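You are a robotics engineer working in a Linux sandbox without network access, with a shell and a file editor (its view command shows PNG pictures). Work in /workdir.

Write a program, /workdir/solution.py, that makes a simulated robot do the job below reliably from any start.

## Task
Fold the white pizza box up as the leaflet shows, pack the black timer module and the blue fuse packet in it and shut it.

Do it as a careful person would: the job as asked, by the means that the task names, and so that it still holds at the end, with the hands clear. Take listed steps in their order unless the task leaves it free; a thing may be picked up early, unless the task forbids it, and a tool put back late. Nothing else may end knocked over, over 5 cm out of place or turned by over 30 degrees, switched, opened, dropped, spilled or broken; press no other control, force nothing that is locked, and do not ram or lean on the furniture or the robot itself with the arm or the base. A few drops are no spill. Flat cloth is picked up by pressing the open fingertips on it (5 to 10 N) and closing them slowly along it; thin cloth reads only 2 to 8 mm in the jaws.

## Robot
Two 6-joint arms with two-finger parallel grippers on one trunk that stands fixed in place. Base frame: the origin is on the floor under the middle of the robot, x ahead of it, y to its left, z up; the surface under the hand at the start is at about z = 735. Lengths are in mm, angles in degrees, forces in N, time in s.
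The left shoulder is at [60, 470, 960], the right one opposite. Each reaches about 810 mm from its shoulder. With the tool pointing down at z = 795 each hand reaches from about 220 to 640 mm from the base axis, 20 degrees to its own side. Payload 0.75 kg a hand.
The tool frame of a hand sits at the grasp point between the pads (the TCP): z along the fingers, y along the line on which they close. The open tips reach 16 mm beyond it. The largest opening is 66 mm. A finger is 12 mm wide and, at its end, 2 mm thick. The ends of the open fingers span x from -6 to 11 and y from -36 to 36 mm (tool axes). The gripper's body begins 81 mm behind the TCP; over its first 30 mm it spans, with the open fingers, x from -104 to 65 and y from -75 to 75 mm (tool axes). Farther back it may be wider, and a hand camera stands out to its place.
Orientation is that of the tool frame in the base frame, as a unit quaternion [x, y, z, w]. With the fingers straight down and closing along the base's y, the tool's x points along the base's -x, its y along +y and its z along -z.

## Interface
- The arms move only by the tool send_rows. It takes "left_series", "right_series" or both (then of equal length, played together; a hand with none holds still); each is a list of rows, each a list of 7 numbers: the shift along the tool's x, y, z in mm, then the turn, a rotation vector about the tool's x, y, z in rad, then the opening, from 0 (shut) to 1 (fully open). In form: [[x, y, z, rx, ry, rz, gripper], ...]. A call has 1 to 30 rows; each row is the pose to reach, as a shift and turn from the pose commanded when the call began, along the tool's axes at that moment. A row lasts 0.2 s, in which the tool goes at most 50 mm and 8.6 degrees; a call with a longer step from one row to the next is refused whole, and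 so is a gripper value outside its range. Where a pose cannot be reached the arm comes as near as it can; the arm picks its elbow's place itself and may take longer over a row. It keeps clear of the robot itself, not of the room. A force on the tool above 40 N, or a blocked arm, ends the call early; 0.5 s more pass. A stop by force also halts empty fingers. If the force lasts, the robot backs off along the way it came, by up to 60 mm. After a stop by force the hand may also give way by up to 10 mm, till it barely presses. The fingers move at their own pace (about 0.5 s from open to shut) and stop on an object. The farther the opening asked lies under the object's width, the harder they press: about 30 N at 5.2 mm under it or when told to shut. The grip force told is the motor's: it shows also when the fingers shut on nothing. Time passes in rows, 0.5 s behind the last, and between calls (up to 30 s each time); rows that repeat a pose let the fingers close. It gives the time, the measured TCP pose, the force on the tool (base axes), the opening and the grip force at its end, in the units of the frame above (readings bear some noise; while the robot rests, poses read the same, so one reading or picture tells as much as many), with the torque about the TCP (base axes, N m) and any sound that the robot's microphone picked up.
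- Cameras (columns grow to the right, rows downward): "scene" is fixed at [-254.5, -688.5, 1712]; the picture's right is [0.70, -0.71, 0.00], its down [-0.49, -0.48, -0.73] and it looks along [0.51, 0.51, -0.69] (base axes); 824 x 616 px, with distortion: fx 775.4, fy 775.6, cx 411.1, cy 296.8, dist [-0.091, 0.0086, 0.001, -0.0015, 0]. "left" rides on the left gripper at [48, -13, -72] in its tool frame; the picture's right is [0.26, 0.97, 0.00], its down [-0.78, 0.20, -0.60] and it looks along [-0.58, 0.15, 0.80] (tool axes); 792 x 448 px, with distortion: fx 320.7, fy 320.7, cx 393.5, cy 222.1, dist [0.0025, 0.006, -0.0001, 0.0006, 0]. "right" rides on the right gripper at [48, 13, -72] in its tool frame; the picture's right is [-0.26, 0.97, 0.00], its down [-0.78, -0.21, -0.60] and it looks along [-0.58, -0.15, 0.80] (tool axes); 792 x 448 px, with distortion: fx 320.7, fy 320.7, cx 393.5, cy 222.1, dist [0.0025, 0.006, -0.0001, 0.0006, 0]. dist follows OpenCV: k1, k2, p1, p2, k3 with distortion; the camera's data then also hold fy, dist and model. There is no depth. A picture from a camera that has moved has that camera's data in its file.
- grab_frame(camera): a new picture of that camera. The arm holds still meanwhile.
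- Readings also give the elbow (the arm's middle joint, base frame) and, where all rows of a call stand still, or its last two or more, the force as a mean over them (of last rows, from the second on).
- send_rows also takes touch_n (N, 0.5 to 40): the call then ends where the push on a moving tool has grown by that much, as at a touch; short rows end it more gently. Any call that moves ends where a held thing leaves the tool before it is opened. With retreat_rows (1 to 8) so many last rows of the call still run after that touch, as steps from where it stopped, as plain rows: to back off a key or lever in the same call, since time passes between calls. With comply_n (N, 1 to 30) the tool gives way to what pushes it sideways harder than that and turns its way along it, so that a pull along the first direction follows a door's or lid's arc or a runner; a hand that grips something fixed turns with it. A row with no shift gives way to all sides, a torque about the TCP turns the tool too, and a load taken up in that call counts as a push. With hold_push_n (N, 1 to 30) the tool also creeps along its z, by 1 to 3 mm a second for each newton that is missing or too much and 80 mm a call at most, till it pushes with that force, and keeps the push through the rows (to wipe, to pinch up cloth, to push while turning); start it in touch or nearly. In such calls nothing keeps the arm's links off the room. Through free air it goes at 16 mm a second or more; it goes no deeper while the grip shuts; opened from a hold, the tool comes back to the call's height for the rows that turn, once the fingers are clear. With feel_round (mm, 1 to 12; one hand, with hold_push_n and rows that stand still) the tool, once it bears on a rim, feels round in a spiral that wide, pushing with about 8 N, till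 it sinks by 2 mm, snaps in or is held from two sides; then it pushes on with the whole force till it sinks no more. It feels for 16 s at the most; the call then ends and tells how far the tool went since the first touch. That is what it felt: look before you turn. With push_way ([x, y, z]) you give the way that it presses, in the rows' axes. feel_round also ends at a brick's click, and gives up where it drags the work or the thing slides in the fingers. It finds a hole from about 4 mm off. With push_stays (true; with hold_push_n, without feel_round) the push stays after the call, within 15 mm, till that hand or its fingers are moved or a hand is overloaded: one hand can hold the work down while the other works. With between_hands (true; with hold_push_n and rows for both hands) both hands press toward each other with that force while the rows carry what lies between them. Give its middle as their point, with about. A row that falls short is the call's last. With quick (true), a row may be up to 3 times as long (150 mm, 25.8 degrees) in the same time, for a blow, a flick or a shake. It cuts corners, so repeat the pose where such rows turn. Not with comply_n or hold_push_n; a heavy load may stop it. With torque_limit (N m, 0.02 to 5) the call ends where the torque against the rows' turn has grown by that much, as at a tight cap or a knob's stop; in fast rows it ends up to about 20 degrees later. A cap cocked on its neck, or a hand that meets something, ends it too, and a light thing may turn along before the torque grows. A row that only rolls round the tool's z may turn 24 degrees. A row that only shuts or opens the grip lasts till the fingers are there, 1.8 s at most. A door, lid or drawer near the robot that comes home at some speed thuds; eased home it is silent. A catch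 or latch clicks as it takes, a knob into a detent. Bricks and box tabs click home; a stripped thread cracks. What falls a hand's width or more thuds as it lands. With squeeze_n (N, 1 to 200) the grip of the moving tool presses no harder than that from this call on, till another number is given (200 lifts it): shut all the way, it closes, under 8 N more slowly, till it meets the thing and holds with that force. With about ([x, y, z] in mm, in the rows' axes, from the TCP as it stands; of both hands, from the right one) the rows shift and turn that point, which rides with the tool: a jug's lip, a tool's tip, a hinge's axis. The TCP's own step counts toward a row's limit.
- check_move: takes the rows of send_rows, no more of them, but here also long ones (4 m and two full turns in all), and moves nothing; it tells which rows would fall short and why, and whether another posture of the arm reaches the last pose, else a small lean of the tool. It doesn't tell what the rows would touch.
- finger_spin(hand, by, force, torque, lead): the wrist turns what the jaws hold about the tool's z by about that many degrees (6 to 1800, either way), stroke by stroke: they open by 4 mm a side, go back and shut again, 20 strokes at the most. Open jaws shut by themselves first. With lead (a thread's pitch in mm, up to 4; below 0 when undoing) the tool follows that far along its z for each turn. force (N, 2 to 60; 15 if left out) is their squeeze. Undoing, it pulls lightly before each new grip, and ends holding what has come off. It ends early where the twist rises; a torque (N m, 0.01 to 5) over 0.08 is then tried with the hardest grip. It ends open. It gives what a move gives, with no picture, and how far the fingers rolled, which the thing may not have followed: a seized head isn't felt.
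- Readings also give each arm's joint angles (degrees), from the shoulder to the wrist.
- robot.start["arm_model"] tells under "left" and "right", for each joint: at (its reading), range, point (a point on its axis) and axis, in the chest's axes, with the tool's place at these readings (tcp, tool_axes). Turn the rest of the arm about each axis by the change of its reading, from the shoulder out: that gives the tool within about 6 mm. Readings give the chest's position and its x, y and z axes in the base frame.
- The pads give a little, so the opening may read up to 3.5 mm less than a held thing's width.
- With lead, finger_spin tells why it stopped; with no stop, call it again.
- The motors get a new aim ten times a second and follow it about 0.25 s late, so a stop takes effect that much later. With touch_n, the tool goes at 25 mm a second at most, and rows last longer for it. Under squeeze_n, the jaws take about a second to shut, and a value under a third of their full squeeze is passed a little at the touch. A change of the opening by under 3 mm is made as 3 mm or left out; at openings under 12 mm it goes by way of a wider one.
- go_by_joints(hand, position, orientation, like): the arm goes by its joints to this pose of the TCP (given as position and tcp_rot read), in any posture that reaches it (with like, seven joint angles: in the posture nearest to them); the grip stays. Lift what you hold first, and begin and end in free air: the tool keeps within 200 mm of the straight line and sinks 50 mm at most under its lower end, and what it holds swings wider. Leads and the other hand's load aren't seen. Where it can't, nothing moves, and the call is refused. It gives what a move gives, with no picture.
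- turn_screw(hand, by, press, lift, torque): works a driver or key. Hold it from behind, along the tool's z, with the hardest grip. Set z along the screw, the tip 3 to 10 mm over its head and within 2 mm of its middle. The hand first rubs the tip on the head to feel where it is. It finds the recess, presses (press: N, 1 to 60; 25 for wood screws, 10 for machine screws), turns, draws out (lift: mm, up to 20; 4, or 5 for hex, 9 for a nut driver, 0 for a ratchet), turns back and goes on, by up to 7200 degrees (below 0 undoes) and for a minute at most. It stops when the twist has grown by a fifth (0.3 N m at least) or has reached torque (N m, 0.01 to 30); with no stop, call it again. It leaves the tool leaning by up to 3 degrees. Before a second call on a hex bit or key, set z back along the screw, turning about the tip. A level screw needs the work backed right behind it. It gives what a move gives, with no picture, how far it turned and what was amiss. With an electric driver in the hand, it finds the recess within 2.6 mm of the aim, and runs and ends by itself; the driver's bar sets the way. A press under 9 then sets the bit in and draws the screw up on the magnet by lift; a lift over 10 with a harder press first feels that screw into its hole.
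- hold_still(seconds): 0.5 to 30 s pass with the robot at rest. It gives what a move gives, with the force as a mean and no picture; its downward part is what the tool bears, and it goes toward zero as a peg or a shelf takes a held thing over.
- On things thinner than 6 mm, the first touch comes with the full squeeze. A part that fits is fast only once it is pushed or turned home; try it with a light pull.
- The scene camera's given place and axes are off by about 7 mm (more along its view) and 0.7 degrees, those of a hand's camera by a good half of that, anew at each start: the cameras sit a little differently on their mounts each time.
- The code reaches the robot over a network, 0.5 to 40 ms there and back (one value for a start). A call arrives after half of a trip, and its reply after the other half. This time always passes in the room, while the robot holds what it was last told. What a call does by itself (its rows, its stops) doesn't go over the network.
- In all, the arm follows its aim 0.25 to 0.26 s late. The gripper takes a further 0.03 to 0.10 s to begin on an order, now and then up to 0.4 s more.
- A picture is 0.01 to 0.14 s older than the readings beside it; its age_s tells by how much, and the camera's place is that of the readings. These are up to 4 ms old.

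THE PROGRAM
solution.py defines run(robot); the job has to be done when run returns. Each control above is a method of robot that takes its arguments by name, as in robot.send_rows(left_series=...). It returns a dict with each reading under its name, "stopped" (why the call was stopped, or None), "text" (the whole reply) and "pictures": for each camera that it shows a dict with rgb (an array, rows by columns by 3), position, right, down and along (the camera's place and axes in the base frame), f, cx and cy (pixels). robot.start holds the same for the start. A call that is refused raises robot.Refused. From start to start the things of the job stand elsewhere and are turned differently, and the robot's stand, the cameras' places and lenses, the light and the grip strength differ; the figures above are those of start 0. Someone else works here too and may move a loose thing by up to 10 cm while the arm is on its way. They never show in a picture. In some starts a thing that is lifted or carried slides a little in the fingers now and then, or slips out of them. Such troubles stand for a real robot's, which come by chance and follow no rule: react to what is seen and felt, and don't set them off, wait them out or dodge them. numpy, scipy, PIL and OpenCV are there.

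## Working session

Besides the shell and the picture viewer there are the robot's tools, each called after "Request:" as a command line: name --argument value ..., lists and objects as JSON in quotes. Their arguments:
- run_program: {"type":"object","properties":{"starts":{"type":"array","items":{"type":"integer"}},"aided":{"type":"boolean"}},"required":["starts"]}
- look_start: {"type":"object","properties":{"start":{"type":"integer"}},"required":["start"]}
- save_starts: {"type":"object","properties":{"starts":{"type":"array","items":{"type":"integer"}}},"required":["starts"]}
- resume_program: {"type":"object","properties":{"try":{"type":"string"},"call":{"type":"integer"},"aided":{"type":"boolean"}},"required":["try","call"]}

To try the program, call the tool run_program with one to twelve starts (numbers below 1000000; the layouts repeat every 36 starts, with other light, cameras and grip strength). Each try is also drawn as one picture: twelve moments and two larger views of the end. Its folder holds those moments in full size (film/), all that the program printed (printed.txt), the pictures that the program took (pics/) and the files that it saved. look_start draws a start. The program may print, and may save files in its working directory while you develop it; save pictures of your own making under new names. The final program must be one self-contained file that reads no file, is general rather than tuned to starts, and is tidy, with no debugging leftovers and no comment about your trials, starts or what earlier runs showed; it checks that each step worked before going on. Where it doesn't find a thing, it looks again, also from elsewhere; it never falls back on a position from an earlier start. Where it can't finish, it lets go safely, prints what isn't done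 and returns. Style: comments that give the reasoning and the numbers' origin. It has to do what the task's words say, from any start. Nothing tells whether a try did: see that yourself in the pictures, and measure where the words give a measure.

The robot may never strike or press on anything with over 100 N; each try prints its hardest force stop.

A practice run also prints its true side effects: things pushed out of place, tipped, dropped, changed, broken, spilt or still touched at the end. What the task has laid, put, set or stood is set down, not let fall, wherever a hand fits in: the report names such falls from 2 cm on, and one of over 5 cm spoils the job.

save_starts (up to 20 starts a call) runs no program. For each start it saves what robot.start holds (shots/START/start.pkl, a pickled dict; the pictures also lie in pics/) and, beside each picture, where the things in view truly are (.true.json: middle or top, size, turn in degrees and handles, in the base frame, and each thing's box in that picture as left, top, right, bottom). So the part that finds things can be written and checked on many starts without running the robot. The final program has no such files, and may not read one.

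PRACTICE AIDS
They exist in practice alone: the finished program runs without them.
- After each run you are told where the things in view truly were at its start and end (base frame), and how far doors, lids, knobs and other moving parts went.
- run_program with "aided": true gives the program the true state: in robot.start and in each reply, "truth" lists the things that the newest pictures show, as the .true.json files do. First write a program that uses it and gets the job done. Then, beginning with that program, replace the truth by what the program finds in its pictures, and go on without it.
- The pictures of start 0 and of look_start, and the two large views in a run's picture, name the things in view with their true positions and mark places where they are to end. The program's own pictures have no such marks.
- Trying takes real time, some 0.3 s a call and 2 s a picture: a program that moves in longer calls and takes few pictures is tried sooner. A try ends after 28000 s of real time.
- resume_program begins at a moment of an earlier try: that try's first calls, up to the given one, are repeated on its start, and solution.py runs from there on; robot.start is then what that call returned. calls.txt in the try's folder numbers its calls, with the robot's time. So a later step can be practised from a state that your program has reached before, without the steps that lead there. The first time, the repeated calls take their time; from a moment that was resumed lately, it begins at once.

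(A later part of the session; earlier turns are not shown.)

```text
truly, parts that move: white pizza box left back ear turns from 90 (shut) to 0 (open) degrees: 0 at the start, -10.5 to 153.1 on the way, 89.9 at the end; white pizza box back wall turns from 90 (shut) to 0 (open) degrees: -0 at the start, -2.5 to 90.6 on the way, 87.4 at the end; white pizza box left side turns from 90 (shut) to 0 (open) degrees: 0 at the start, -0.1 to 139 on the way, 89.7 at the end; white pizza box left lid wing turns from 90 (shut) to 0 (open) degrees: 0 at the start, 0 to 158.3 on the way, 92 at the end; white pizza box lid turns from 90 (shut) to 0 (open) degrees: -0 at the start, -0.3 to 95.8 on the way, 95.8 at the end; white pizza box left front ear turns from 90 (shut) to 0 (open) degrees: -0 at the start, -10.5 to 146.4 on the way, 89.5 at the end; white pizza box front wall turns from 90 (shut) to 0 (open) degrees: -0 at the start, -1.5 to 91.9 on the way, 89.4 at the end; white pizza box right back ear turns from 90 (shut) to 0 (open) degrees: 0 at the start, -9.5 to 152.2 on the way, 89.8 at the end

start 183: the program ran to its end; ended at 1227 s after 529 calls; force stops 0; side effects: none; picture: runs/069_start183/film.png
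truly, at the start (base frame, mm): white pizza box middle [380.0, 7.0, 736.0], turned -6.0 degrees; black timer module middle [451.0, -313.0, 752.0], turned -174.0 degrees; white pizza box inside top [380.0, 9.0, 738.0], turned -6.0 degrees; blue fuse packet middle [443.0, -233.0, 752.0], turned -174.0 degrees; white pizza box back wall middle [388.0, 90.0, 736.0], turned to -0.0 degrees (shut 90.0, open 0.0); white pizza box left side middle [267.0, 19.0, 736.0], turned to 0.0 degrees (shut 90.0, open 0.0); white pizza box front wall middle [371.0, -75.0, 736.0], turned to -0.0 degrees (shut 90.0, open 0.0); white pizza box left back ear middle [276.0, 101.0, 736.0], turned to 0.0 degrees (shut 90.0, open 0.0); white pizza box wall top middle [369.0, -100.0, 736.0], turned to -0.0 degrees (shut 90.0, open 0.0); white pizza box left front ear middle [259.0, -66.0, 736.0], turned to -0.0 degrees (shut 90.0, open 0.0); white pizza box right side middle [492.0, -4.0, 736.0], turned to 0.0 degrees (shut 90.0, open 0.0); white pizza box lid middle [396.0, 168.0, 736.0], turned to -0.0 degrees (shut 90.0, open 0.0); white pizza box inner wall middle [366.0, -124.0, 736.0], turned to 0.0 degrees (shut 90.0, open 0.0); white pizza box right back ear middle [500.0, 78.0, 736.0], turned to 0.0 degrees (shut 90.0, open 0.0); white pizza box left lid wing middle [294.0, 181.0, 736.0], turned to 0.0 degrees (shut 90.0, open 0.0); white pizza box right front ear middle [483.0, -89.0, 736.0], turned to -0.0 degrees (shut 90.0, open 0.0)
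truly, at the end (base frame, mm): white pizza box middle [365.0, -42.0, 736.0], turned -1.0 degrees; white pizza box inside top [365.0, -41.0, 738.0], turned -1.0 degrees; white pizza box wall top middle [364.0, -101.0, 780.0], turned to 81.4 degrees (shut 90.0, open 0.0); white pizza box inner wall middle [364.0, -97.0, 759.0], turned to 97.6 degrees (shut 90.0, open 0.0); white pizza box front wall middle [364.0, -104.0, 758.0], turned to 89.4 degrees (shut 90.0, open 0.0); white pizza box lid middle [365.0, -35.0, 776.0], turned to 96.0 degrees (shut 90.0, open 0.0); white pizza box lid flap middle [364.0, -92.0, 756.0], turned to 83.5 degrees (shut 90.0, open 0.0); white pizza box left lid wing middle [278.0, -35.0, 760.0], turned to 89.7 degrees (shut 90.0, open 0.0); white pizza box left side middle [274.0, -40.0, 758.0], turned to 90.9 degrees (shut 90.0, open 0.0); white pizza box left back ear middle [300.0, 17.0, 757.0], turned to 89.5 degrees (shut 90.0, open 0.0); white pizza box back wall middle [366.0, 20.0, 758.0], turned to 87.3 degrees (shut 90.0, open 0.0); white pizza box right lid wing middle [450.0, -39.0, 760.0], turned to 96.9 degrees (shut 90.0, open 0.0); white pizza box right side middle [457.0, -44.0, 758.0], turned to 89.8 degrees (shut 90.0, open 0.0); small goods board middle [447.0, -268.0, 739.0], turned -174.0 degrees
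truly, parts that move: white pizza box back wall turns from 90 (shut) to 0 (open) degrees: -0 at the start, -1.8 to 90.6 on the way, 87.3 at the end; white pizza box left side turns from 90 (shut) to 0 (open) degrees: 0 at the start, 0 to 141.6 on the way, 90.9 at the end; white pizza box front wall turns from 90 (shut) to 0 (open) degrees: -0 at the start, -0.1 to 91.5 on the way, 89.4 at the end; white pizza box left back ear turns from 90 (shut) to 0 (open) degrees: 0 at the start, -15.5 to 152.4 on the way, 89.5 at the end; white pizza box wall top turns from 90 (shut) to 0 (open) degrees: -0 at the start, -0 to 81.5 on the way, 81.4 at the end; white pizza box left front ear turns from 90 (shut) to 0 (open) degrees: -0 at the start, -15.6 to 146.2 on the way, 89.6 at the end; white pizza box right side turns from 90 (shut) to 0 (open) degrees: 0 at the start, 0 to 140.6 on the way, 89.8 at the end; white pizza box lid turns from 90 (shut) to 0 (open) degrees: -0 at the start, -0.1 to 96 on the way, 96 at the end

start 186: the program ran to its end; ended at 1560 s after 698 calls; force stops 0; side effects: none; picture: runs/069_start186/film.png
truly, at the start (base frame, mm): white pizza box middle [422.0, 74.0, 736.0], turned -35.0 degrees; black timer module middle [417.0, -329.0, 752.0], turned 161.0 degrees; white pizza box inside top [423.0, 75.0, 738.0], turned -35.0 degrees; blue fuse packet middle [442.0, -254.0, 752.0], turned 161.0 degrees; white pizza box front wall middle [374.0, 5.0, 736.0], turned to -0.0 degrees (shut 90.0, open 0.0); white pizza box left front ear middle [280.0, 68.0, 736.0], turned to -0.0 degrees (shut 90.0, open 0.0); white pizza box wall top middle [360.0, -15.0, 736.0], turned to -0.0 degrees (shut 90.0, open 0.0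); white pizza box left side middle [328.0, 138.0, 736.0], turned to 0.0 degrees (shut 90.0, open 0.0); white pizza box inner wall middle [346.0, -35.0, 736.0], turned to 0.0 degrees (shut 90.0, open 0.0); small goods board middle [431.0, -287.0, 739.0], turned 161.0 degrees; white pizza box back wall middle [469.0, 143.0, 736.0], turned to -0.0 degrees (shut 90.0, open 0.0); white pizza box left back ear middle [375.0, 206.0, 736.0], turned to 0.0 degrees (shut 90.0, open 0.0); white pizza box right front ear middle [466.0, -60.0, 736.0], turned to -0.0 degrees (shut 90.0, open 0.0); white pizza box right side middle [515.0, 10.0, 736.0], turned to 0.0 degrees (shut 90.0, open 0.0); white pizza box right back ear middle [561.0, 78.0, 736.0], turned to 0.0 degrees (shut 90.0, open 0.0); white pizza box lid middle [513.0, 207.0, 736.0], turned to -0.0 degrees (shut 90.0, open 0.0)
truly, at the end (base frame, mm): white pizza box middle [363.0, -40.0, 736.0], turned 0.0 degrees; white pizza box inside top [363.0, -38.0, 738.0], turned 0.0 degrees; white pizza box wall top middle [363.0, -99.0, 780.0], turned to 88.0 degrees (shut 90.0, open 0.0); white pizza box front wall middle [363.0, -102.0, 758.0], turned to 89.3 degrees (shut 90.0, open 0.0); white pizza box inner wall middle [363.0, -95.0, 759.0], turned to 91.0 degrees (shut 90.0, open 0.0); white pizza box lid flap middle [363.0, -90.0, 756.0], turned to 83.5 degrees (shut 90.0, open 0.0); white pizza box lid middle [363.0, -33.0, 776.0], turned to 96.0 degrees (shut 90.0, open 0.0); white pizza box left lid wing middle [279.0, -34.0, 760.0], turned to 98.3 degrees (shut 90.0, open 0.0); white pizza box left side middle [272.0, -40.0, 758.0], turned to 89.8 degrees (shut 90.0, open 0.0); white pizza box right lid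 wing middle [450.0, -35.0, 760.0], turned to 92.5 degrees (shut 90.0, open 0.0); white pizza box right side middle [455.0, -41.0, 758.0], turned to 89.8 degrees (shut 90.0, open 0.0); white pizza box back wall middle [364.0, 22.0, 758.0], turned to 87.4 degrees (shut 90.0, open 0.0); small goods board middle [431.0, -287.0, 739.0], turned 161.0 degrees; box leaflet middle [779.0, -117.0, 868.0], turned -77.0 degrees; yellow towel middle [609.0, -437.0, 759.0], its own corners [[627.0, -353.0, 738.0], [683.0, -443.0, 740.0], [641.0, -587.0, 748.0], [632.0, -372.0, 775.0]], 24% lying open
truly, parts that move: white pizza box front wall turns from 90 (shut) to 0 (open) degrees: -0 at the start, -0.4 to 91.1 on the way, 89.3 at the end; white pizza box left front ear turns from 90 (shut) to 0 (open) degrees: -0 at the start, -23.1 to 146.9 on the way, 89.5 at the end; white pizza box wall top turns from 90 (shut) to 0 (open) degrees: -0 at the start, -0 to 93.4 on the way, 88 at the end; white pizza box left side turns from 90 (shut) to 0 (open) degrees: 0 at the start, 0 to 144.2 on the way, 89.8 at the end; white pizza box inner wall turns from 90 (shut) to 0 (open) degrees: 0 at the start, 0 to 102.3 on the way, 91 at the end; white pizza box back wall turns from 90 (shut) to 0 (open) degrees: -0 at the start, -1.1 to 90.6 on the way, 87.4 at the end; white pizza box left back ear turns from 90 (shut) to 0 (open) degrees: 0 at the start, -23.1 to 152.1 on the way, 89.8 at the end; white pizza box right front ear turns from 90 (shut) to 0 (open) degrees: -0 at the start, -8.6 to 145.9 on the way, 89.5 at the end

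start 189: the program ran to its end; ended at 1190 s after 508 calls; force stops 0; side effects: none; picture: runs/069_start189/film.png
truly, at the start (base frame, mm): white pizza box middle [462.0, 38.0, 736.0], turned -18.0 degrees; black timer module middle [396.0, -249.0, 752.0], turned -18.0 degrees; white pizza box inside top [462.0, 39.0, 738.0], turned -18.0 degrees; blue fuse packet middle [371.0, -325.0, 752.0], turned -18.0 degrees; white pizza box left side middle [354.0, 73.0, 736.0], turned to 0.0 degrees (shut 90.0, open 0.0); white pizza box left front ear middle [328.0, -8.0, 736.0], turned to -0.0 degrees (shut 90.0, open 0.0); white pizza box left back ear middle [380.0, 151.0, 736.0], turned to 0.0 degrees (shut 90.0, open 0.0); white pizza box front wall middle [436.0, -41.0, 736.0], turned to -0.0 degrees (shut 90.0, open 0.0); white pizza box wall top middle [428.0, -65.0, 736.0], turned to -0.0 degrees (shut 90.0, open 0.0); white pizza box back wall middle [488.0, 117.0, 736.0], turned to -0.0 degrees (shut 90.0, open 0.0); small goods board middle [382.0, -292.0, 739.0], turned -18.0 degrees; white pizza box inner wall middle [420.0, -88.0, 736.0], turned to 0.0 degrees (shut 90.0, open 0.0); white pizza box left lid wing middle [416.0, 226.0, 736.0], turned to 0.0 degrees (shut 90.0, open 0.0); white pizza box lid middle [512.0, 191.0, 736.0], turned to -0.0 degrees (shut 90.0, open 0.0); white pizza box right side middle [569.0, 2.0, 736.0], turned to 0.0 degrees (shut 90.0, open 0.0); white pizza box right back ear middle [595.0, 81.0, 736.0], turned to 0.0 degrees (shut 90.0, open 0.0)
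truly, at the end (base frame, mm): white pizza box middle [367.0, -40.0, 736.0], turned 0.0 degrees; white pizza box inside top [367.0, -39.0, 738.0], turned 0.0 degrees; white pizza box wall top middle [367.0, -99.0, 780.0], turned to 80.9 degrees (shut 90.0, open 0.0); white pizza box inner wall middle [367.0, -95.0, 759.0], turned to 98.0 degrees (shut 90.0, open 0.0); white pizza box front wall middle [367.0, -102.0, 758.0], turned to 89.4 degrees (shut 90.0, open 0.0); white pizza box lid flap middle [367.0, -91.0, 756.0], turned to 83.5 degrees (shut 90.0, open 0.0); white pizza box lid middle [367.0, -33.0, 776.0], turned to 96.0 degrees (shut 90.0, open 0.0); white pizza box left lid wing middle [282.0, -35.0, 760.0], turned to 96.6 degrees (shut 90.0, open 0.0); white pizza box left side middle [276.0, -40.0, 758.0], turned to 91.4 degrees (shut 90.0, open 0.0); white pizza box left back ear middle [300.0, 18.0, 757.0], turned to 89.4 degrees (shut 90.0, open 0.0); white pizza box back wall middle [367.0, 22.0, 758.0], turned to 87.3 degrees (shut 90.0, open 0.0); white pizza box right lid wing middle [452.0, -35.0, 760.0], turned to 97.2 degrees (shut 90.0, open 0.0); white pizza box right side middle [458.0, -40.0, 758.0], turned to 89.8 degrees (shut 90.0, open 0.0); small goods board middle [382.0, -292.0, 739.0], turned -18.0 degrees
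truly, parts that move: white pizza box left side turns from 90 (shut) to 0 (open) degrees: 0 at the start, 0 to 138 on the way, 91.4 at the end; white pizza box left front ear turns from 90 (shut) to 0 (open) degrees: -0 at the start, -8.1 to 145.4 on the way, 89.6 at the end; white pizza box left back ear turns from 90 (shut) to 0 (open) degrees: 0 at the start, -8.1 to 152.7 on the way, 89.4 at the end; white pizza box front wall turns from 90 (shut) to 0 (open) degrees: -0 at the start, -0.1 to 91.3 on the way, 89.4 at the end; white pizza box wall top turns from 90 (shut) to 0 (open) degrees: -0 at the start, -0.1 to 81.1 on the way, 80.9 at the end; white pizza box back wall turns from 90 (shut) to 0 (open) degrees: -0 at the start, -2.4 to 90.6 on the way, 87.3 at the end; white pizza box inner wall turns from 90 (shut) to 0 (open) degrees: 0 at the start, -0.2 to 120.7 on the way, 98 at the end; white pizza box left lid wing turns from 90 (shut) to 0 (open) degrees: 0 at the start, 0 to 165.5 on the way, 96.6 at the end

start 192: the program ran to its end; ended at 1365 s after 580 calls; force stops 0; side effects: none; picture: runs/069_start192/film.png
truly, at the start (base frame, mm): white pizza box middle [469.0, 44.0, 736.0], turned -21.0 degrees; black timer module middle [424.0, -291.0, 752.0], turned 136.0 degrees; white pizza box inside top [470.0, 45.0, 738.0], turned -21.0 degrees; blue fuse packet middle [480.0, -234.0, 752.0], turned 136.0 degrees; white pizza box left side middle [363.0, 84.0, 736.0], turned to 0.0 degrees (shut 90.0, open 0.0); white pizza box left front ear middle [333.0, 4.0, 736.0], turned to -0.0 degrees (shut 90.0, open 0.0); white pizza box left back ear middle [392.0, 161.0, 736.0], turned to 0.0 degrees (shut 90.0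, open 0.0); small goods board middle [456.0, -259.0, 739.0], turned 136.0 degrees; white pizza box front wall middle [440.0, -34.0, 736.0], turned to -0.0 degrees (shut 90.0, open 0.0); white pizza box inner wall middle [422.0, -80.0, 736.0], turned to 0.0 degrees (shut 90.0, open 0.0); white pizza box wall top middle [431.0, -58.0, 736.0], turned to -0.0 degrees (shut 90.0, open 0.0); white pizza box back wall middle [498.0, 122.0, 736.0], turned to -0.0 degrees (shut 90.0, open 0.0); white pizza box left lid wing middle [431.0, 233.0, 736.0], turned to 0.0 degrees (shut 90.0, open 0.0); white pizza box lid middle [526.0, 195.0, 736.0], turned to -0.0 degrees (shut 90.0, open 0.0); white pizza box right front ear middle [545.0, -76.0, 736.0], turned to -0.0 degrees (shut 90.0, open 0.0); white pizza box right side middle [575.0, 4.0, 736.0], turned to 0.0 degrees (shut 90.0, open 0.0)
truly, at the end (base frame, mm): white pizza box middle [396.0, 24.0, 736.0], turned 165.0 degrees; white pizza box inside top [396.0, 23.0, 738.0], turned 165.0 degrees; white pizza box wall top middle [411.0, 81.0, 780.0], turned to 88.2 degrees (shut 90.0, open 0.0); white pizza box lid middle [394.0, 18.0, 777.0], turned to 94.8 degrees (shut 90.0, open 0.0); white pizza box front wall middle [412.0, 84.0, 758.0], turned to 89.3 degrees (shut 90.0, open 0.0); white pizza box inner wall middle [410.0, 77.0, 759.0], turned to 90.9 degrees (shut 90.0, open 0.0); white pizza box back wall middle [380.0, -36.0, 758.0], turned to 87.3 degrees (shut 90.0, open 0.0); white pizza box lid flap middle [409.0, 73.0, 758.0], turned to 84.7 degrees (shut 90.0, open 0.0); white pizza box right lid wing middle [313.0, 42.0, 762.0], turned to 96.6 degrees (shut 90.0, open 0.0); white pizza box right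 side middle [308.0, 48.0, 758.0], turned to 89.7 degrees (shut 90.0, open 0.0); white pizza box right back ear middle [316.0, -14.0, 758.0], turned to 89.4 degrees (shut 90.0, open 0.0); white pizza box left lid wing middle [476.0, -2.0, 762.0], turned to 99.3 degrees (shut 90.0, open 0.0); white pizza box left side middle [485.0, 1.0, 758.0], turned to 89.7 degrees (shut 90.0, open 0.0); small goods board middle [447.0, -276.0, 739.0], turned 142.0 degrees
truly, parts that move: white pizza box left side turns from 90 (shut) to 0 (open) degrees: 0 at the start, 0 to 140.8 on the way, 89.7 at the end; white pizza box left front ear turns from 90 (shut) to 0 (open) degrees: -0 at the start, -14 to 145.8 on the way, 89.5 at the end; white pizza box left back ear turns from 90 (shut) to 0 (open) degrees: 0 at the start, -14 to 154 on the way, 89.3 at the end; white pizza box front wall turns from 90 (shut) to 0 (open) degrees: -0 at the start, -1.4 to 91.3 on the way, 89.3 at the end; white pizza box inner wall turns from 90 (shut) to 0 (open) degrees: 0 at the start, 0 to 109.7 on the way, 90.9 at the end; white pizza box wall top turns from 90 (shut) to 0 (open) degrees: -0 at the start, -0 to 88.3 on the way, 88.2 at the end; white pizza box back wall turns from 90 (shut) to 0 (open) degrees: -0 at the start, -2.1 to 90.6 on the way, 87.3 at the end; white pizza box left lid wing turns from 90 (shut) to 0 (open) degrees: 0 at the start, 0 to 168.2 on the way, 99.3 at the end

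start 195: the program ran to its end; ended at 1206 s after 529 calls; force stops 0; side effects: none; picture: runs/069_start195/film.png
truly, at the start (base frame, mm): white pizza box middle [442.0, 26.0, 736.0], turned -2.0 degrees; black timer module middle [535.0, -235.0, 752.0], turned -88.0 degrees; white pizza box inside top [442.0, 28.0, 738.0], turned -2.0 degrees; blue fuse packet middle [455.0, -238.0, 752.0], turned -88.0 degrees; white pizza box left back ear middle [333.0, 114.0, 736.0], turned to 0.0 degrees (shut 90.0, open 0.0); white pizza box left side middle [329.0, 31.0, 736.0], turned to 0.0 degrees (shut 90.0, open 0.0); white pizza box left lid wing middle [346.0, 195.0, 736.0], turned to 0.0 degrees (shut 90.0, open 0.0); white pizza box back wall middle [445.0, 110.0, 736.0], turned to -0.0 degrees (shut 90.0, open 0.0); white pizza box lid middle [449.0, 188.0, 736.0], turned to -0.0 degrees (shut 90.0, open 0.0); white pizza box left front ear middle [325.0, -54.0, 736.0], turned to -0.0 degrees (shut 90.0, open 0.0); white pizza box front wall middle [438.0, -57.0, 736.0], turned to -0.0 degrees (shut 90.0, open 0.0); white pizza box inner wall middle [436.0, -106.0, 736.0], turned to 0.0 degrees (shut 90.0, open 0.0); small goods board middle [490.0, -236.0, 739.0], turned -88.0 degrees; white pizza box lid flap middle [452.0, 261.0, 736.0], turned to 0.0 degrees (shut 90.0, open 0.0); white pizza box wall top middle [437.0, -82.0, 736.0], turned to -0.0 degrees (shut 90.0, open 0.0); white pizza box right back ear middle [558.0, 104.0, 736.0], turned to 0.0 degrees (shut 90.0, open 0.0)
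truly, at the end (base frame, mm): white pizza box middle [364.0, -40.0, 736.0], turned 0.0 degrees; white pizza box inside top [364.0, -38.0, 738.0], turned 0.0 degrees; white pizza box wall top middle [363.0, -98.0, 780.0], turned to 84.3 degrees (shut 90.0, open 0.0); white pizza box lid middle [364.0, -33.0, 776.0], turned to 96.0 degrees (shut 90.0, open 0.0); white pizza box front wall middle [363.0, -101.0, 758.0], turned to 89.3 degrees (shut 90.0, open 0.0); white pizza box inner wall middle [363.0, -94.0, 759.0], turned to 94.7 degrees (shut 90.0, open 0.0); white pizza box lid flap middle [363.0, -90.0, 756.0], turned to 83.5 degrees (shut 90.0, open 0.0); white pizza box back wall middle [364.0, 23.0, 758.0], turned to 87.4 degrees (shut 90.0, open 0.0); white pizza box left lid wing middle [279.0, -34.0, 760.0], turned to 97.3 degrees (shut 90.0, open 0.0); white pizza box left back ear middle [297.0, 19.0, 758.0], turned to 89.4 degrees (shut 90.0, open 0.0); white pizza box left side middle [272.0, -39.0, 758.0], turned to 89.8 degrees (shut 90.0, open 0.0); white pizza box right lid wing middle [448.0, -34.0, 761.0], turned to 100.5 degrees (shut 90.0, open 0.0); white pizza box right side middle [455.0, -40.0, 758.0], turned to 90.5 degrees (shut 90.0, open 0.0); small goods board middle [490.0, -236.0, 739.0], turned -88.0 degrees
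truly, parts that move: white pizza box left back ear turns from 90 (shut) to 0 (open) degrees: 0 at the start, -17.5 to 152.7 on the way, 89.4 at the end; white pizza box left side turns from 90 (shut) to 0 (open) degrees: 0 at the start, 0 to 142.2 on the way, 89.8 at the end; white pizza box left lid wing turns from 90 (shut) to 0 (open) degrees: 0 at the start, 0 to 164.8 on the way, 97.3 at the end; white pizza box back wall turns from 90 (shut) to 0 (open) degrees: -0 at the start, -1.8 to 90.6 on the way, 87.4 at the end; white pizza box lid turns from 90 (shut) to 0 (open) degrees: -0 at the start, -0.2 to 96 on the way, 96 at the end; white pizza box left front ear turns from 90 (shut) to 0 (open) degrees: -0 at the start, -17.5 to 145.9 on the way, 89.5 at the end; white pizza box front wall turns from 90 (shut) to 0 (open) degrees: -0 at the start, -0.1 to 91.5 on the way, 89.3 at the end; white pizza box inner wall turns from 90 (shut) to 0 (open) degrees: 0 at the start, 0 to 110.8 on the way, 94.7 at the end

start 198: the program ran to its end; ended at 1193 s after 521 calls; force stops 0; side effects: none; picture: runs/069_start198/film.png
truly, at the start (base frame, mm): white pizza box middle [337.0, 38.0, 736.0], turned -23.0 degrees; black timer module middle [378.0, -262.0, 752.0], turned -33.0 degrees; white pizza box inside top [338.0, 40.0, 738.0], turned -23.0 degrees; blue fuse packet middle [334.0, -329.0, 752.0], turned -33.0 degrees; small goods board middle [353.0, -299.0, 739.0], turned -33.0 degrees; white pizza box front wall middle [305.0, -39.0, 736.0], turned to -0.0 degrees (shut 90.0, open 0.0); yellow towel middle [559.0, -437.0, 759.0], its own corners [[577.0, -353.0, 738.0], [633.0, -443.0, 740.0], [591.0, -587.0, 748.0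], [582.0, -372.0, 775.0]], 24% lying open; white pizza box back wall middle [369.0, 115.0, 736.0], turned to -0.0 degrees (shut 90.0, open 0.0); white pizza box right side middle [442.0, -6.0, 736.0], turned to 0.0 degrees (shut 90.0, open 0.0); white pizza box wall top middle [296.0, -62.0, 736.0], turned to -0.0 degrees (shut 90.0, open 0.0); white pizza box right front ear middle [409.0, -84.0, 736.0], turned to -0.0 degrees (shut 90.0, open 0.0); white pizza box inner wall middle [286.0, -84.0, 736.0], turned to 0.0 degrees (shut 90.0, open 0.0); white pizza box left side middle [233.0, 82.0, 736.0], turned to 0.0 degrees (shut 90.0, open 0.0); white pizza box right back ear middle [473.0, 71.0, 736.0], turned to 0.0 degrees (shut 90.0, open 0.0); white pizza box left front ear middle [200.0, 3.0, 736.0], turned to -0.0 degrees (shut 90.0, open 0.0); white pizza box left back ear middle [265.0, 158.0, 736.0], turned to 0.0 degrees (shut 90.0, open 0.0)
truly, at the end (base frame, mm): white pizza box middle [347.0, -77.0, 736.0], turned -1.0 degrees; white pizza box inside top [347.0, -75.0, 738.0], turned -1.0 degrees; white pizza box wall top middle [347.0, -135.0, 780.0], turned to 86.3 degrees (shut 90.0, open 0.0); white pizza box lid middle [348.0, -69.0, 776.0], turned to 96.0 degrees (shut 90.0, open 0.0); white pizza box left front ear middle [283.0, -134.0, 758.0], turned to 89.5 degrees (shut 90.0, open 0.0); white pizza box inner wall middle [347.0, -131.0, 759.0], turned to 92.7 degrees (shut 90.0, open 0.0); white pizza box front wall middle [347.0, -138.0, 758.0], turned to 89.3 degrees (shut 90.0, open 0.0); white pizza box lid flap middle [347.0, -127.0, 756.0], turned to 83.5 degrees (shut 90.0, open 0.0); white pizza box left lid wing middle [261.0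, -70.0, 760.0], turned to 91.7 degrees (shut 90.0, open 0.0); white pizza box left side middle [256.0, -76.0, 758.0], turned to 90.1 degrees (shut 90.0, open 0.0); white pizza box left back ear middle [281.0, -18.0, 758.0], turned to 89.8 degrees (shut 90.0, open 0.0); white pizza box back wall middle [348.0, -14.0, 758.0], turned to 87.3 degrees (shut 90.0, open 0.0); white pizza box right lid wing middle [433.0, -72.0, 760.0], turned to 97.4 degrees (shut 90.0, open 0.0); white pizza box right side middle [439.0, -77.0, 758.0], turned to 89.7 degrees (shut 90.0, open 0.0); small goods board middle [353.0, -300.0, 739.0], turned -33.0 degrees; yellow towel middle [559.0, -437.0, 759.0], its own corners [[577.0, -353.0, 738.0], [633.0, -443.0, 740.0], [591.0, -587.0, 748.0], [582.0, -372.0, 775.0]], 24% lying open
truly, parts that move: white pizza box front wall turns from 90 (shut) to 0 (open) degrees: -0 at the start, -0 to 91 on the way, 89.3 at the end; white pizza box back wall turns from 90 (shut) to 0 (open) degrees: -0 at the start, -4.5 to 90.6 on the way, 87.3 at the end; white pizza box right side turns from 90 (shut) to 0 (open) degrees: 0 at the start, 0 to 143.7 on the way, 89.7 at the end; white pizza box wall top turns from 90 (shut) to 0 (open) degrees: -0 at the start, -0.1 to 88.1 on the way, 86.3 at the end; white pizza box right front ear turns from 90 (shut) to 0 (open) degrees: -0 at the start, -21.7 to 146 on the way, 89.5 at the end; white pizza box inner wall turns from 90 (shut) to 0 (open) degrees: 0 at the start, 0 to 109.8 on the way, 92.7 at the end; white pizza box left side turns from 90 (shut) to 0 (open) degrees: 0 at the start, 0 to 141.4 on the way, 90.1 at the end; white pizza box right back ear turns from 90 (shut) to 0 (open) degrees: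 0 at the start, -21.7 to 153 on the way, 89.7 at the end

start 201: the program ran to its end; ended at 1274 s after 562 calls; force stops 0; side effects: none; picture: runs/069_start201/film.png
truly, at the start (base frame, mm): white pizza box middle [441.0, 102.0, 736.0], turned 33.0 degrees; black timer module middle [383.0, -293.0, 752.0], turned 153.0 degrees; white pizza box inside top [440.0, 103.0, 738.0], turned 33.0 degrees; blue fuse packet middle [420.0, -222.0, 752.0], turned 153.0 degrees; small goods board middle [404.0, -253.0, 739.0], turned 153.0 degrees; yellow towel middle [609.0, -387.0, 759.0], its own corners [[627.0, -303.0, 738.0], [683.0, -393.0, 740.0], [641.0, -537.0, 748.0], [632.0, -322.0, 775.0]], 24% lying open; white pizza box left back ear middle [301.0, 109.0, 736.0], turned to 0.0 degrees (shut 90.0, open 0.0); white pizza box back wall middle [395.0, 171.0, 736.0], turned to -0.0 degrees (shut 90.0, open 0.0); white pizza box left lid wing middle [265.0, 182.0, 736.0], turned to 0.0 degrees (shut 90.0, open 0.0); white pizza box left side middle [346.0, 39.0, 736.0], turned to 0.0 degrees (shut 90.0, open 0.0); white pizza box lid middle [353.0, 236.0, 736.0], turned to -0.0 degrees (shut 90.0, open 0.0); white pizza box lid flap middle [312.0, 298.0, 736.0], turned to 0.0 degrees (shut 90.0, open 0.0); white pizza box left front ear middle [393.0, -32.0, 736.0], turned to -0.0 degrees (shut 90.0, open 0.0); white pizza box right back ear middle [490.0, 232.0, 736.0], turned to 0.0 degrees (shut 90.0, open 0.0); white pizza box front wall middle [487.0, 32.0, 736.0], turned to -0.0 degrees (shut 90.0, open 0.0); white pizza box right lid wing middle [437.0, 295.0, 736.0], turned to 0.0 degrees (shut 90.0, open 0.0)
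truly, at the end (base frame, mm): white pizza box inside top [389.0, -38.0, 738.0], turned 2.0 degrees; white pizza box wall top middle [391.0, -98.0, 780.0], turned to 81.9 degrees (shut 90.0, open 0.0); white pizza box inner wall middle [391.0, -94.0, 759.0], turned to 97.1 degrees (shut 90.0, open 0.0); white pizza box front wall middle [391.0, -101.0, 758.0], turned to 89.4 degrees (shut 90.0, open 0.0); white pizza box lid middle [389.0, -33.0, 776.0], turned to 96.0 degrees (shut 90.0, open 0.0); white pizza box lid flap middle [390.0, -90.0, 756.0], turned to 83.5 degrees (shut 90.0, open 0.0); white pizza box left lid wing middle [303.0, -37.0, 760.0], turned to 93.8 degrees (shut 90.0, open 0.0); white pizza box left side middle [298.0, -42.0, 758.0], turned to 90.4 degrees (shut 90.0, open 0.0); white pizza box right lid wing middle [473.0, -32.0, 760.0], turned to 99.3 degrees (shut 90.0, open 0.0); white pizza box right side middle [481.0, -37.0, 758.0], turned to 89.8 degrees (shut 90.0, open 0.0); white pizza box back wall middle [387.0, 23.0, 758.0], turned to 87.3 degrees (shut 90.0, open 0.0); small goods board middle [404.0, -253.0, 739.0], turned 153.0 degrees; yellow towel middle [609.0, -387.0, 759.0], its own corners [[627.0, -303.0, 738.0], [683.0, -393.0, 740.0], [641.0, -537.0, 748.0], [632.0, -322.0, 775.0]], 24% lying open; box leaflet middle [750.0, 147.0, 868.0], turned -94.0 degrees
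truly, parts that move: white pizza box left back ear turns from 90 (shut) to 0 (open) degrees: 0 at the start, -8.2 to 151.6 on the way, 89.4 at the end; white pizza box back wall turns from 90 (shut) to 0 (open) degrees: -0 at the start, -2.3 to 90.6 on the way, 87.3 at the end; white pizza box left lid wing turns from 90 (shut) to 0 (open) degrees: 0 at the start, 0 to 161.1 on the way, 93.8 at the end; white pizza box left side turns from 90 (shut) to 0 (open) degrees: 0 at the start, 0 to 138.2 on the way, 90.4 at the end; white pizza box lid turns from 90 (shut) to 0 (open) degrees: -0 at the start, -0 to 96 on the way, 96 at the end; white pizza box lid flap turns from 90 (shut) to 0 (open) degrees: 0 at the start, 0 to 97.2 on the way, 83.5 at the end; white pizza box left front ear turns from 90 (shut) to 0 (open) degrees: -0 at the start, -8.3 to 146.3 on the way, 89.6 at the end; white pizza box right back ear turns from 90 (shut) to 0 (open) degrees: 0 at the start, -10.8 to 148.8 on the way, 89.4 at the end

start 204: the program ran to its end; ended at 1311 s after 577 calls; force stops 0; side effects: none; picture: runs/069_start204/film.png
truly, at the start (base frame, mm): white pizza box middle [410.0, 40.0, 736.0], turned -12.0 degrees; black timer module middle [401.0, -249.0, 752.0], turned -50.0 degrees; white pizza box inside top [411.0, 42.0, 738.0], turned -12.0 degrees; blue fuse packet middle [340.0, -301.0, 752.0], turned -50.0 degrees; white pizza box left side middle [300.0, 63.0, 736.0], turned to 0.0 degrees (shut 90.0, open 0.0); white pizza box front wall middle [394.0, -41.0, 736.0], turned to -0.0 degrees (shut 90.0, open 0.0); white pizza box left front ear middle [283.0, -21.0, 736.0], turned to -0.0 degrees (shut 90.0, open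 0.0); white pizza box left back ear middle [316.0, 144.0, 736.0], turned to 0.0 degrees (shut 90.0, open 0.0); white pizza box back wall middle [427.0, 122.0, 736.0], turned to -0.0 degrees (shut 90.0, open 0.0); white pizza box wall top middle [389.0, -66.0, 736.0], turned to -0.0 degrees (shut 90.0, open 0.0); white pizza box inner wall middle [384.0, -90.0, 736.0], turned to 0.0 degrees (shut 90.0, open 0.0); small goods board middle [367.0, -278.0, 739.0], turned -50.0 degrees; white pizza box right side middle [521.0, 18.0, 736.0], turned to 0.0 degrees (shut 90.0, open 0.0); white pizza box left lid wing middle [343.0, 221.0, 736.0], turned to 0.0 degrees (shut 90.0, open 0.0); white pizza box lid middle [443.0, 198.0, 736.0], turned to -0.0 degrees (shut 90.0, open 0.0); white pizza box right front ear middle [504.0, -66.0, 736.0], turned to -0.0 degrees (shut 90.0, open 0.0)
truly, at the end (base frame, mm): white pizza box inside top [356.0, -53.0, 738.0], turned -10.0 degrees; white pizza box wall top middle [345.0, -112.0, 780.0], turned to 82.7 degrees (shut 90.0, open 0.0); white pizza box inner wall middle [346.0, -108.0, 759.0], turned to 96.3 degrees (shut 90.0, open 0.0); white pizza box front wall middle [345.0, -115.0, 758.0], turned to 89.4 degrees (shut 90.0, open 0.0); white pizza box lid middle [357.0, -48.0, 776.0], turned to 95.9 degrees (shut 90.0, open 0.0); white pizza box lid flap middle [347.0, -104.0, 756.0], turned to 83.6 degrees (shut 90.0, open 0.0); white pizza box left lid wing middle [273.0, -35.0, 761.0], turned to 99.7 degrees (shut 90.0, open 0.0); white pizza box left side middle [265.0, -39.0, 758.0], turned to 89.7 degrees (shut 90.0, open 0.0); white pizza box right lid wing middle [440.0, -64.0, 760.0], turned to 99.0 degrees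 (shut 90.0, open 0.0); white pizza box back wall middle [366.0, 7.0, 758.0], turned to 87.4 degrees (shut 90.0, open 0.0); white pizza box right side middle [446.0, -70.0, 758.0], turned to 89.9 degrees (shut 90.0, open 0.0); small goods board middle [367.0, -278.0, 739.0], turned -50.0 degrees
truly, parts that move: white pizza box left side turns from 90 (shut) to 0 (open) degrees: 0 at the start, 0 to 143.6 on the way, 89.7 at the end; white pizza box front wall turns from 90 (shut) to 0 (open) degrees: -0 at the start, -0.1 to 91.2 on the way, 89.4 at the end; white pizza box left front ear turns from 90 (shut) to 0 (open) degrees: -0 at the start, -21.4 to 145.8 on the way, 89.5 at the end; white pizza box left back ear turns from 90 (shut) to 0 (open) degrees: 0 at the start, -21.3 to 153.2 on the way, 89.8 at the end; white pizza box back wall turns from 90 (shut) to 0 (open) degrees: -0 at the start, -2.3 to 90.6 on the way, 87.4 at the end; white pizza box wall top turns from 90 (shut) to 0 (open) degrees: -0 at the start, -0 to 82.7 on the way, 82.7 at the end; white pizza box inner wall turns from 90 (shut) to 0 (open) degrees: 0 at the start, 0 to 110.5 on the way, 96.3 at the end; white pizza box right side turns from 90 (shut) to 0 (open) degrees: 0 at the start, 0 to 139.8 on the way, 89.9 at the end

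start 207: the program ran to its end; ended at 1367 s after 602 calls; force stops 0; side effects: none; picture: runs/069_start207/film.png
truly, at the start (base frame, mm): white pizza box middle [411.0, 18.0, 736.0], turned 1.0 degrees; black timer module middle [358.0, -266.0, 752.0], turned -113.0 degrees; white pizza box inside top [411.0, 20.0, 738.0], turned 1.0 degrees; blue fuse packet middle [285.0, -234.0, 752.0], turned -113.0 degrees; white pizza box left side middle [298.0, 15.0, 736.0], turned to 0.0 degrees (shut 90.0, open 0.0); white pizza box left back ear middle [296.0, 98.0, 736.0], turned to 0.0 degrees (shut 90.0, open 0.0); white pizza box back wall middle [409.0, 101.0, 736.0], turned to -0.0 degrees (shut 90.0, open 0.0); white pizza box left front ear middle [300.0, -70.0, 736.0], turned to -0.0 degrees (shut 90.0, open 0.0); white pizza box front wall middle [413.0, -65.0, 736.0], turned to -0.0 degrees (shut 90.0, open 0.0); white pizza box wall top middle [414.0, -90.0, 736.0], turned to -0.0 degrees (shut 90.0, open 0.0); small goods board middle [317.0, -248.0, 739.0], turned -113.0 degrees; white pizza box left lid wing middle [304.0, 180.0, 736.0], turned to 0.0 degrees (shut 90.0, open 0.0); white pizza box lid middle [407.0, 179.0, 736.0], turned to -0.0 degrees (shut 90.0, open 0.0); white pizza box inner wall middle [414.0, -114.0, 736.0], turned to 0.0 degrees (shut 90.0, open 0.0); yellow towel middle [559.0, -437.0, 759.0], its own corners [[577.0, -353.0, 738.0], [633.0, -443.0, 740.0], [591.0, -587.0, 748.0], [582.0, -372.0, 775.0]], 24% lying open; white pizza box right side middle [524.0, 21.0, 736.0], turned to 0.0 degrees (shut 90.0, open 0.0)
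truly, at the end (base frame, mm): white pizza box middle [359.0, -21.0, 736.0], turned 0.0 degrees; white pizza box inside top [359.0, -19.0, 738.0], turned 0.0 degrees; white pizza box wall top middle [359.0, -80.0, 780.0], turned to 81.5 degrees (shut 90.0, open 0.0); white pizza box back wall middle [360.0, 42.0, 758.0], turned to 87.3 degrees (shut 90.0, open 0.0); white pizza box front wall middle [359.0, -83.0, 758.0], turned to 89.4 degrees (shut 90.0, open 0.0); white pizza box inner wall middle [359.0, -76.0, 759.0], turned to 97.4 degrees (shut 90.0, open 0.0); white pizza box lid middle [360.0, -14.0, 776.0], turned to 96.0 degrees (shut 90.0, open 0.0); white pizza box left back ear middle [293.0, 38.0, 758.0], turned to 89.6 degrees (shut 90.0, open 0.0); white pizza box lid flap middle [359.0, -71.0, 756.0], turned to 83.5 degrees (shut 90.0, open 0.0); white pizza box left lid wing middle [274.0, -15.0, 760.0], turned to 95.5 degrees (shut 90.0, open 0.0); white pizza box left side middle [268.0, -20.0, 758.0], turned to 89.7 degrees (shut 90.0, open 0.0); white pizza box right lid wing middle [446.0, -16.0, 760.0], turned to 91.8 degrees (shut 90.0, open 0.0); small goods board middle [317.0, -248.0, 739.0], turned -113.0 degrees; white pizza box right side middle [451.0, -22.0, 758.0], turned to 89.7 degrees (shut 90.0, open 0.0)
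truly, parts that move: white pizza box left side turns from 90 (shut) to 0 (open) degrees: 0 at the start, 0 to 139.8 on the way, 89.7 at the end; white pizza box left back ear turns from 90 (shut) to 0 (open) degrees: 0 at the start, -11.6 to 152.5 on the way, 89.6 at the end; white pizza box back wall turns from 90 (shut) to 0 (open) degrees: -0 at the start, -2.9 to 90.6 on the way, 87.3 at the end; white pizza box left front ear turns from 90 (shut) to 0 (open) degrees: -0 at the start, -11.6 to 146.1 on the way, 89.5 at the end; white pizza box front wall turns from 90 (shut) to 0 (open) degrees: -0 at the start, -0.1 to 91.5 on the way, 89.4 at the end; white pizza box wall top turns from 90 (shut) to 0 (open) degrees: -0 at the start, -0.1 to 81.7 on the way, 81.5 at the end; white pizza box left lid wing turns from 90 (shut) to 0 (open) degrees: 0 at the start, 0 to 161.8 on the way, 95.5 at the end; white pizza box lid turns from 90 (shut) to 0 (open) degrees: -0 at the start, -0 to 96 on the way, 96 at the end
```

```bash
cd /workdir; ./sum.py 069
```

```text
== start174 @443,-3,37 S>466,-3,64(miss 17/83) S>460,25,79 liftsi-[7l]=14 liftsi+[13r]=14 S>462,-1,79 foldsi-[7r]=82 D>442,18,20 D>418,38,-20 D>378,40,-60 D>381,39,-100 foldsi+[11r]=82(s79,82) fe+[7r]=83 D>378,-0,-100 fe-[10l]=84 be-[4l]=88 be+[14r]=88 tipfr[6l]=16(s82,82) D>379,61,-130 <click, click> rollfr[0l]=89/80/99#309 D>381,116,-160 D>379,139,-170 D>380,140,171 tipfl[11l]=18 D>380,138,-171 foldfl[8r]=50 D>464,200,100 tipwi-[9l]=18 D>381,175,-170 tipwi+[15l]=17 foldwi+[8r]=88 foldwi+[10r]=95 D>399,120,150 foldwi-[10r]=98 D>459,60,100 D>461,59,50 D>378,-20,10 D>360,-39,0 raisba[9l]=46/0/50/98/95#563 pack[13r]=#590 pack[6r]=#612 shutli[18l]=87/96/84/97/94#644 @364,-36,0 | stage 8 done, robot 1423 s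, real 2050 s
== start177 @401,38,-4 S>410,30,-35(miss 18/91) S>409,-5,-64(miss 18/92) S>386,-21,-78 liftsi-[16r]=15 liftsi+[14l]=14 foldsi-[11l]=82 foldsi+[6r]=84(s82,84) fe+[7r]=84 fe-[3l]=85 be-[10l]=89 be+[3r]=88 tipfr[7l]=18(s82,85) D>378,-20,-51 <click, click> rollfr[2r]=89/82/97(moved 15)#255 D>378,-98,10 tipfl[12r]=18 foldfl[8l]=50 D>362,-78,-10 tipwi-[11r]=18 tipwi+[6r]=12 D>502,-58,61 foldwi+[14l]=100 foldwi-[7r]=93 D>383,-58,21 D>360,-59,10 D>338,-80,0 !!the arms would touch!! raisba[4l]=0/2/50/92/100#439 D>341,-78,10 {#453 [ 0.4 -0.7 0.2] wi--9 275/328 1.6s BAD} D>460,24,71 D>459,39,90 D>440,42,40 D>365,-38,0 raisba[8l]=44/5/51/92/100#521 pack[13r]=#552 pack[5r]=#582 shutli[18l]=87/95/84/92/98#612 @368,-34,1 | stage 8 done, robot 1372 s, real 1955 s
== start180 @406,-38,-7 S>405,37,8 S>422,82,26(miss 11/71) S>424,100,36(miss 9/40) liftsi-[3l]=15 S>423,64,40 liftsi+[13r]=14 S>424,43,39 foldsi-[7r]=82 foldsi+[2l]=82(s82,82) D>358,-17,-30 fe+[8r]=84 D>424,-22,-20 fe-[12r]=84 be-[16l]=88 D>361,99,-20 D>338,121,-10 D>320,141,0 be+[14l]=88 tipfr[6l]=18(s82,83) D>341,79,-0 D>361,60,0 D>399,20,-20 <click, click> rollfr[1r]=89/82/98#351 D>379,-98,10 tipfl[12r]=19 foldfl[8l]=54 tipwi-[3r]=17 tipwi+[7r]=18 D>382,-79,20 foldwi+[8l]=100 D>482,23,80 foldwi-[8r]=93 D>401,-0,20 D>358,-39,-0 raisba[10l]=45/0/54/93/100#523 !!the timer module is no longer where it was!! pack[13r]=#539 pack[12r]=#571 pack[7r]=#602 shutli[19l]=87/96/84/92/99#634 @364,-36,-0 | stage 8 done, robot 1419 s, real 2042 s
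== start183 @380,10,-6 S>387,12,-35(miss 17/87) S>388,16,-65(miss 14/89) S>385,14,-94(miss 17/87) liftsi-[17r]=14 liftsi+[20l]=15 foldsi-[10l]=84 foldsi+[8r]=84(s84,84) fe+[5r]=85 fe-[4l]=85 be-[7l]=88 be+[6r]=88 tipfr[3l]=19(s84,84) D>381,-18,-50 <click, click> rollfr[2r]=89/82/97#256 D>403,-84,19 tipfl[14r]=19 foldfl[6l]=53 D>340,-59,-30 tipwi-[18r]=18 tipwi+[3r]=11 D>380,-60,20 foldwi+[9l]=98 D>479,18,80 foldwi-[8r]=90 D>402,-3,20 D>364,-42,-0 raisba[10l]=44/6/53/90/98#431 pack[13r]=#462 pack[6r]=#492 shutli[18l]=87/96/84/90/97#523 @365,-40,-1 | stage 8 done, robot 1194 s, real 1794 s
== start186 @422,77,-34 S>397,112,-56(miss 22/88) S>382,120,-60 S>384,121,-70 S>371,48,-89(miss 14/98) liftsi-[13r]=0 liftsi-[12r]=0 liftsi-[11r]=15 S>365,22,-91 liftsi+[20l]=14 foldsi-[10l]=86 {#167 [ 0.1 -0.5 0. ] si--83 fe-+16 be-+15 317/331 0.4s BAD} liftsi-[20r]=85 foldsi+[9r]=82(s85,82) fe+[10r]=84 fe-[4l]=85 be-[10l]=89 be+[7r]=88 D>382,38,-120 tipfr[11r]=19(s86,82) D>382,60,-130 rollfr[0l]=52/52/48#328 <click, click> rollfr[1l]=89/88/91#356 D>379,120,-180 D>380,121,170 tipfl[11l]=17 foldfl[4r]=54 tipwi-[4l]=17 D>362,118,-160 tipwi+[18l]=18 D>343,157,-150 foldwi+[8r]=93 D>340,102,170 D>363,81,160 foldwi-[10r]=99 D>341,79,170 !!the arms would touch!! raisba[7r]=0/0/54/99/93#551 !!the arms would touch!! raisba[3r]=0/0/54/99/93#565 D>341,84,-90 D>361,-41,0 raisba[5l]=46/0/54/99/93#608 pack[13r]=#633 pack[6r]=#664 shutli[18l]=87/96/84/98/92#692 @364,-38,-0 | stage 8 done, robot 1544 s, real 2194 s
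== start189 @458,39,-18 S>453,37,-42(miss 23/81) S>419,2,-64(miss 25/95) S>388,-20,-78(miss 9/61) liftsi-[16r]=14 liftsi+[14l]=14 foldsi-[11l]=82 foldsi+[6r]=85(s82,85) fe+[6r]=84 fe-[3l]=85 be-[10l]=89 be+[3r]=88 tipfr[7l]=20(s82,85) D>380,0,-50 <click, click> rollfr[1r]=89/81/98(moved 16)#246 D>381,-21,9 D>419,-60,30 tipfl[15r]=19 foldfl[5l]=55 D>362,-82,-10 tipwi-[12r]=17 tipwi+[6r]=11 D>501,-59,60 foldwi+[14l]=99 foldwi-[7r]=98 D>360,-40,0 raisba[8l]=32/8/55/98/99#412 pack[13r]=#443 pack[6r]=#471 shutli[18l]=87/96/84/97/97#502 @363,-39,0 | stage 8 done, robot 1156 s, real 1673 s
== start192 @469,42,-21 S>433,19,-37(miss 15/72) S>411,-19,-57(miss 14/77) S>404,-18,-60 liftsi-[7r]=14 liftsi+[11l]=14 foldsi-[6l]=84 foldsi+[5r]=84(s84,84) fe+[12r]=86 D>400,19,-10 fe-[9r]=84 be-[19l]=89 D>421,19,-110 be+[8r]=88 tipfr[5r]=18(s84,84) D>422,1,-60 <click, click> rollfr[-1r]=89/88/91#268 D>421,-40,-0 D>421,-76,20 !!row 9 (right hand): the held thing left the tool!! tipfl[11r]=3 tipfl[10r]=19 foldfl[8l]=50 D>399,-42,-40 tipwi-[12r]=18 D>400,136,-149 tipwi+[13l]=17 foldwi+[4r]=98 D>422,101,150 foldwi-[9r]=100 D>401,40,150 raisba[4r]=47/0/50/100/98#463 {#463 [-0.9 -0.3 0. ] to-5 in+5 ba-9 li+12 wi--3 261/330 5.5s BAD} D>441,-42,120 pack[9r]=#498 {#498 LOST} !!the box was not seen!! @441,-42,120 pack[4r]=#526 D>400,21,160 shutli[10r]=87/95/85/99/97(moved 14)#574 @396,22,165 | stage 8 done, robot 1350 s, real 1951 s
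== start195 @441,30,-2 S>431,36,-27(miss 13/74) S>393,18,-53(miss 22/98) S>392,17,-83(miss 22/94) S>386,16,-98(miss 9/44) liftsi-[17r]=14 liftsi+[20l]=14 foldsi-[9l]=84 foldsi+[9r]=82(s84,82) fe+[4r]=85 fe-[6l]=84 be-[5l]=89 be+[9r]=89 tipfr[5r]=18(s85,82) D>399,82,-130 <click, click> rollfr[1l]=89/84/95#249 D>380,121,170 tipfl[12l]=18 foldfl[4r]=55 tipwi-[4l]=17 D>380,118,-170 tipwi+[13l]=18 foldwi+[7r]=102 D>361,81,160 foldwi-[10r]=99 D>462,58,110 D>464,56,51 D>380,-17,10 D>362,-39,1 raisba[9l]=45/0/55/98/102#437 pack[13r]=#460 nofind nofind pack[6r]=#493 shutli[18l]=87/96/84/97/100#523 @363,-37,0 | stage 8 done, robot 1190 s, real 1701 s
== start198 @337,37,-23 S>383,15,-46(miss 12/82) S>384,-23,-76(miss 11/92) liftsi-[16r]=14 liftsi+[15l]=14 foldsi-[11l]=84 foldsi+[7r]=85(s84,85) fe+[5r]=85 D>380,-60,-80 fe-[9l]=85 be-[4l]=87 be+[9r]=89 tipfr[6r]=18(s82,86) D>381,-20,-50 <click, click> rollfr[2r]=89/86/93#250 D>380,-98,10 tipfl[11r]=18 foldfl[8l]=52 tipwi-[3r]=17 tipwi+[6r]=18 D>478,-58,50 foldwi+[12l]=99 foldwi-[3r]=92 D>382,-61,20 D>360,-62,10 D>339,-80,-1 !!the arms would touch!! raisba[3l]=0/0/52/92/99#414 !!row 1 (row 1: the arm would meet the other arm; short by 6.0 mm and 0.0 deg!! raisba[3l]=35/0/52/92/99#432 pack[18r]=#457 pack[13r]=#486 shutli[15l]=87/96/84/92/97#515 @347,-78,-1 | stage 8 done, robot 1178 s, real 1731 s
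== start201 @437,103,33 S>457,91,62(miss 23/97) S>460,48,86(miss 12/86) S>462,26,98 liftsi-[13l]=14 liftsi+[11r]=14 foldsi-[5r]=82 foldsi+[8l]=83(s82,83) fe+[3l]=85 D>460,40,70 D>422,41,40 fe-[16r]=85 be-[5l]=88 be+[5l]=87 D>441,62,-10 tipfr[9l]=18(s81,83) D>380,40,-40 <click, click> rollfr[-2r]=89/82/97#280 D>400,40,10 D>482,-37,50 tipfl[12r]=18 foldfl[6l]=50 D>420,-20,10 D>341,-20,-30 tipwi-[14r]=18 tipwi+[5r]=11 D>440,-15,31 D>480,-38,51 foldwi+[12l]=100 foldwi-[3r]=95 D>402,-20,11 D>382,-40,1 raisba[7l]=45/7/50/94/100#476 pack[11r]=#500 pack[3r]=#526 shutli[17l]=87/96/84/94/99#556 @386,-38,2 | stage 8 done, robot 1244 s, real 1788 s
== start204 @402,41,-12 S>392,15,-37(miss 15/77) S>388,16,-66(miss 14/84) S>384,15,-94(miss 15/86) liftsi-[17r]=13 liftsi+[20l]=14 foldsi-[10l]=85 foldsi+[9r]=83(s85,83) fe+[5r]=85 fe-[4l]=84 be-[7l]=88 be+[7r]=87 D>376,3,-110 tipfr[14r]=19(s85,81) D>419,3,-120 <click, click> rollfr[0l]=89/83/96#258 D>420,83,-150 D>382,122,180 D>378,121,169 tipfl[12l]=19 foldfl[4r]=50 tipwi-[5l]=17 D>382,120,-171 tipwi+[13l]=18 foldwi+[7r]=100 D>360,82,160 foldwi-[10r]=101 be+[17l]=88 D>461,62,110 D>463,56,50 D>379,-24,9 raisba[10l]=46/0/51/101/100#465 pack[9r]=#494 D>362,-45,-0 D>343,-59,-11 pack[13r]=#545 shutli[15l]=87/96/84/100/99#571 @347,-54,-10 | stage 8 done, robot 1296 s, real 1840 s
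== start207 @412,21,2 S>429,22,-24(miss 17/79) S>410,20,-45(miss 16/71) S>386,16,-67(miss 11/70) S>365,-5,-86(miss 11/66) liftsi-[19r]=13 liftsi+[17l]=14 foldsi-[11l]=83 foldsi+[6r]=83(s83,83) fe+[8r]=84 fe-[7l]=83 D>361,-1,-90 be-[10l]=88 be+[11r]=89 tipfr[4r]=17(s83,83) D>380,22,-50 <click, click> rollfr[-1r]=89/82/97#281 D>378,82,-119 D>379,98,170 tipfl[11l]=19 foldfl[2r]=52 tipwi-[7l]=17 D>340,140,-150 tipwi+[20l]=18 foldwi+[5r]=93 D>360,101,160 foldwi-[9r]=97 D>423,100,139 D>461,79,90 D>442,62,40 D>382,-2,10 D>359,-22,0 raisba[11l]=42/0/52/97/93#501 pack[11r]=#534 pack[4r]=#566 shutli[18l]=87/96/84/96/92#596 @360,-18,-0 | stage 8 done, robot 1333 s, real 1925 s
```

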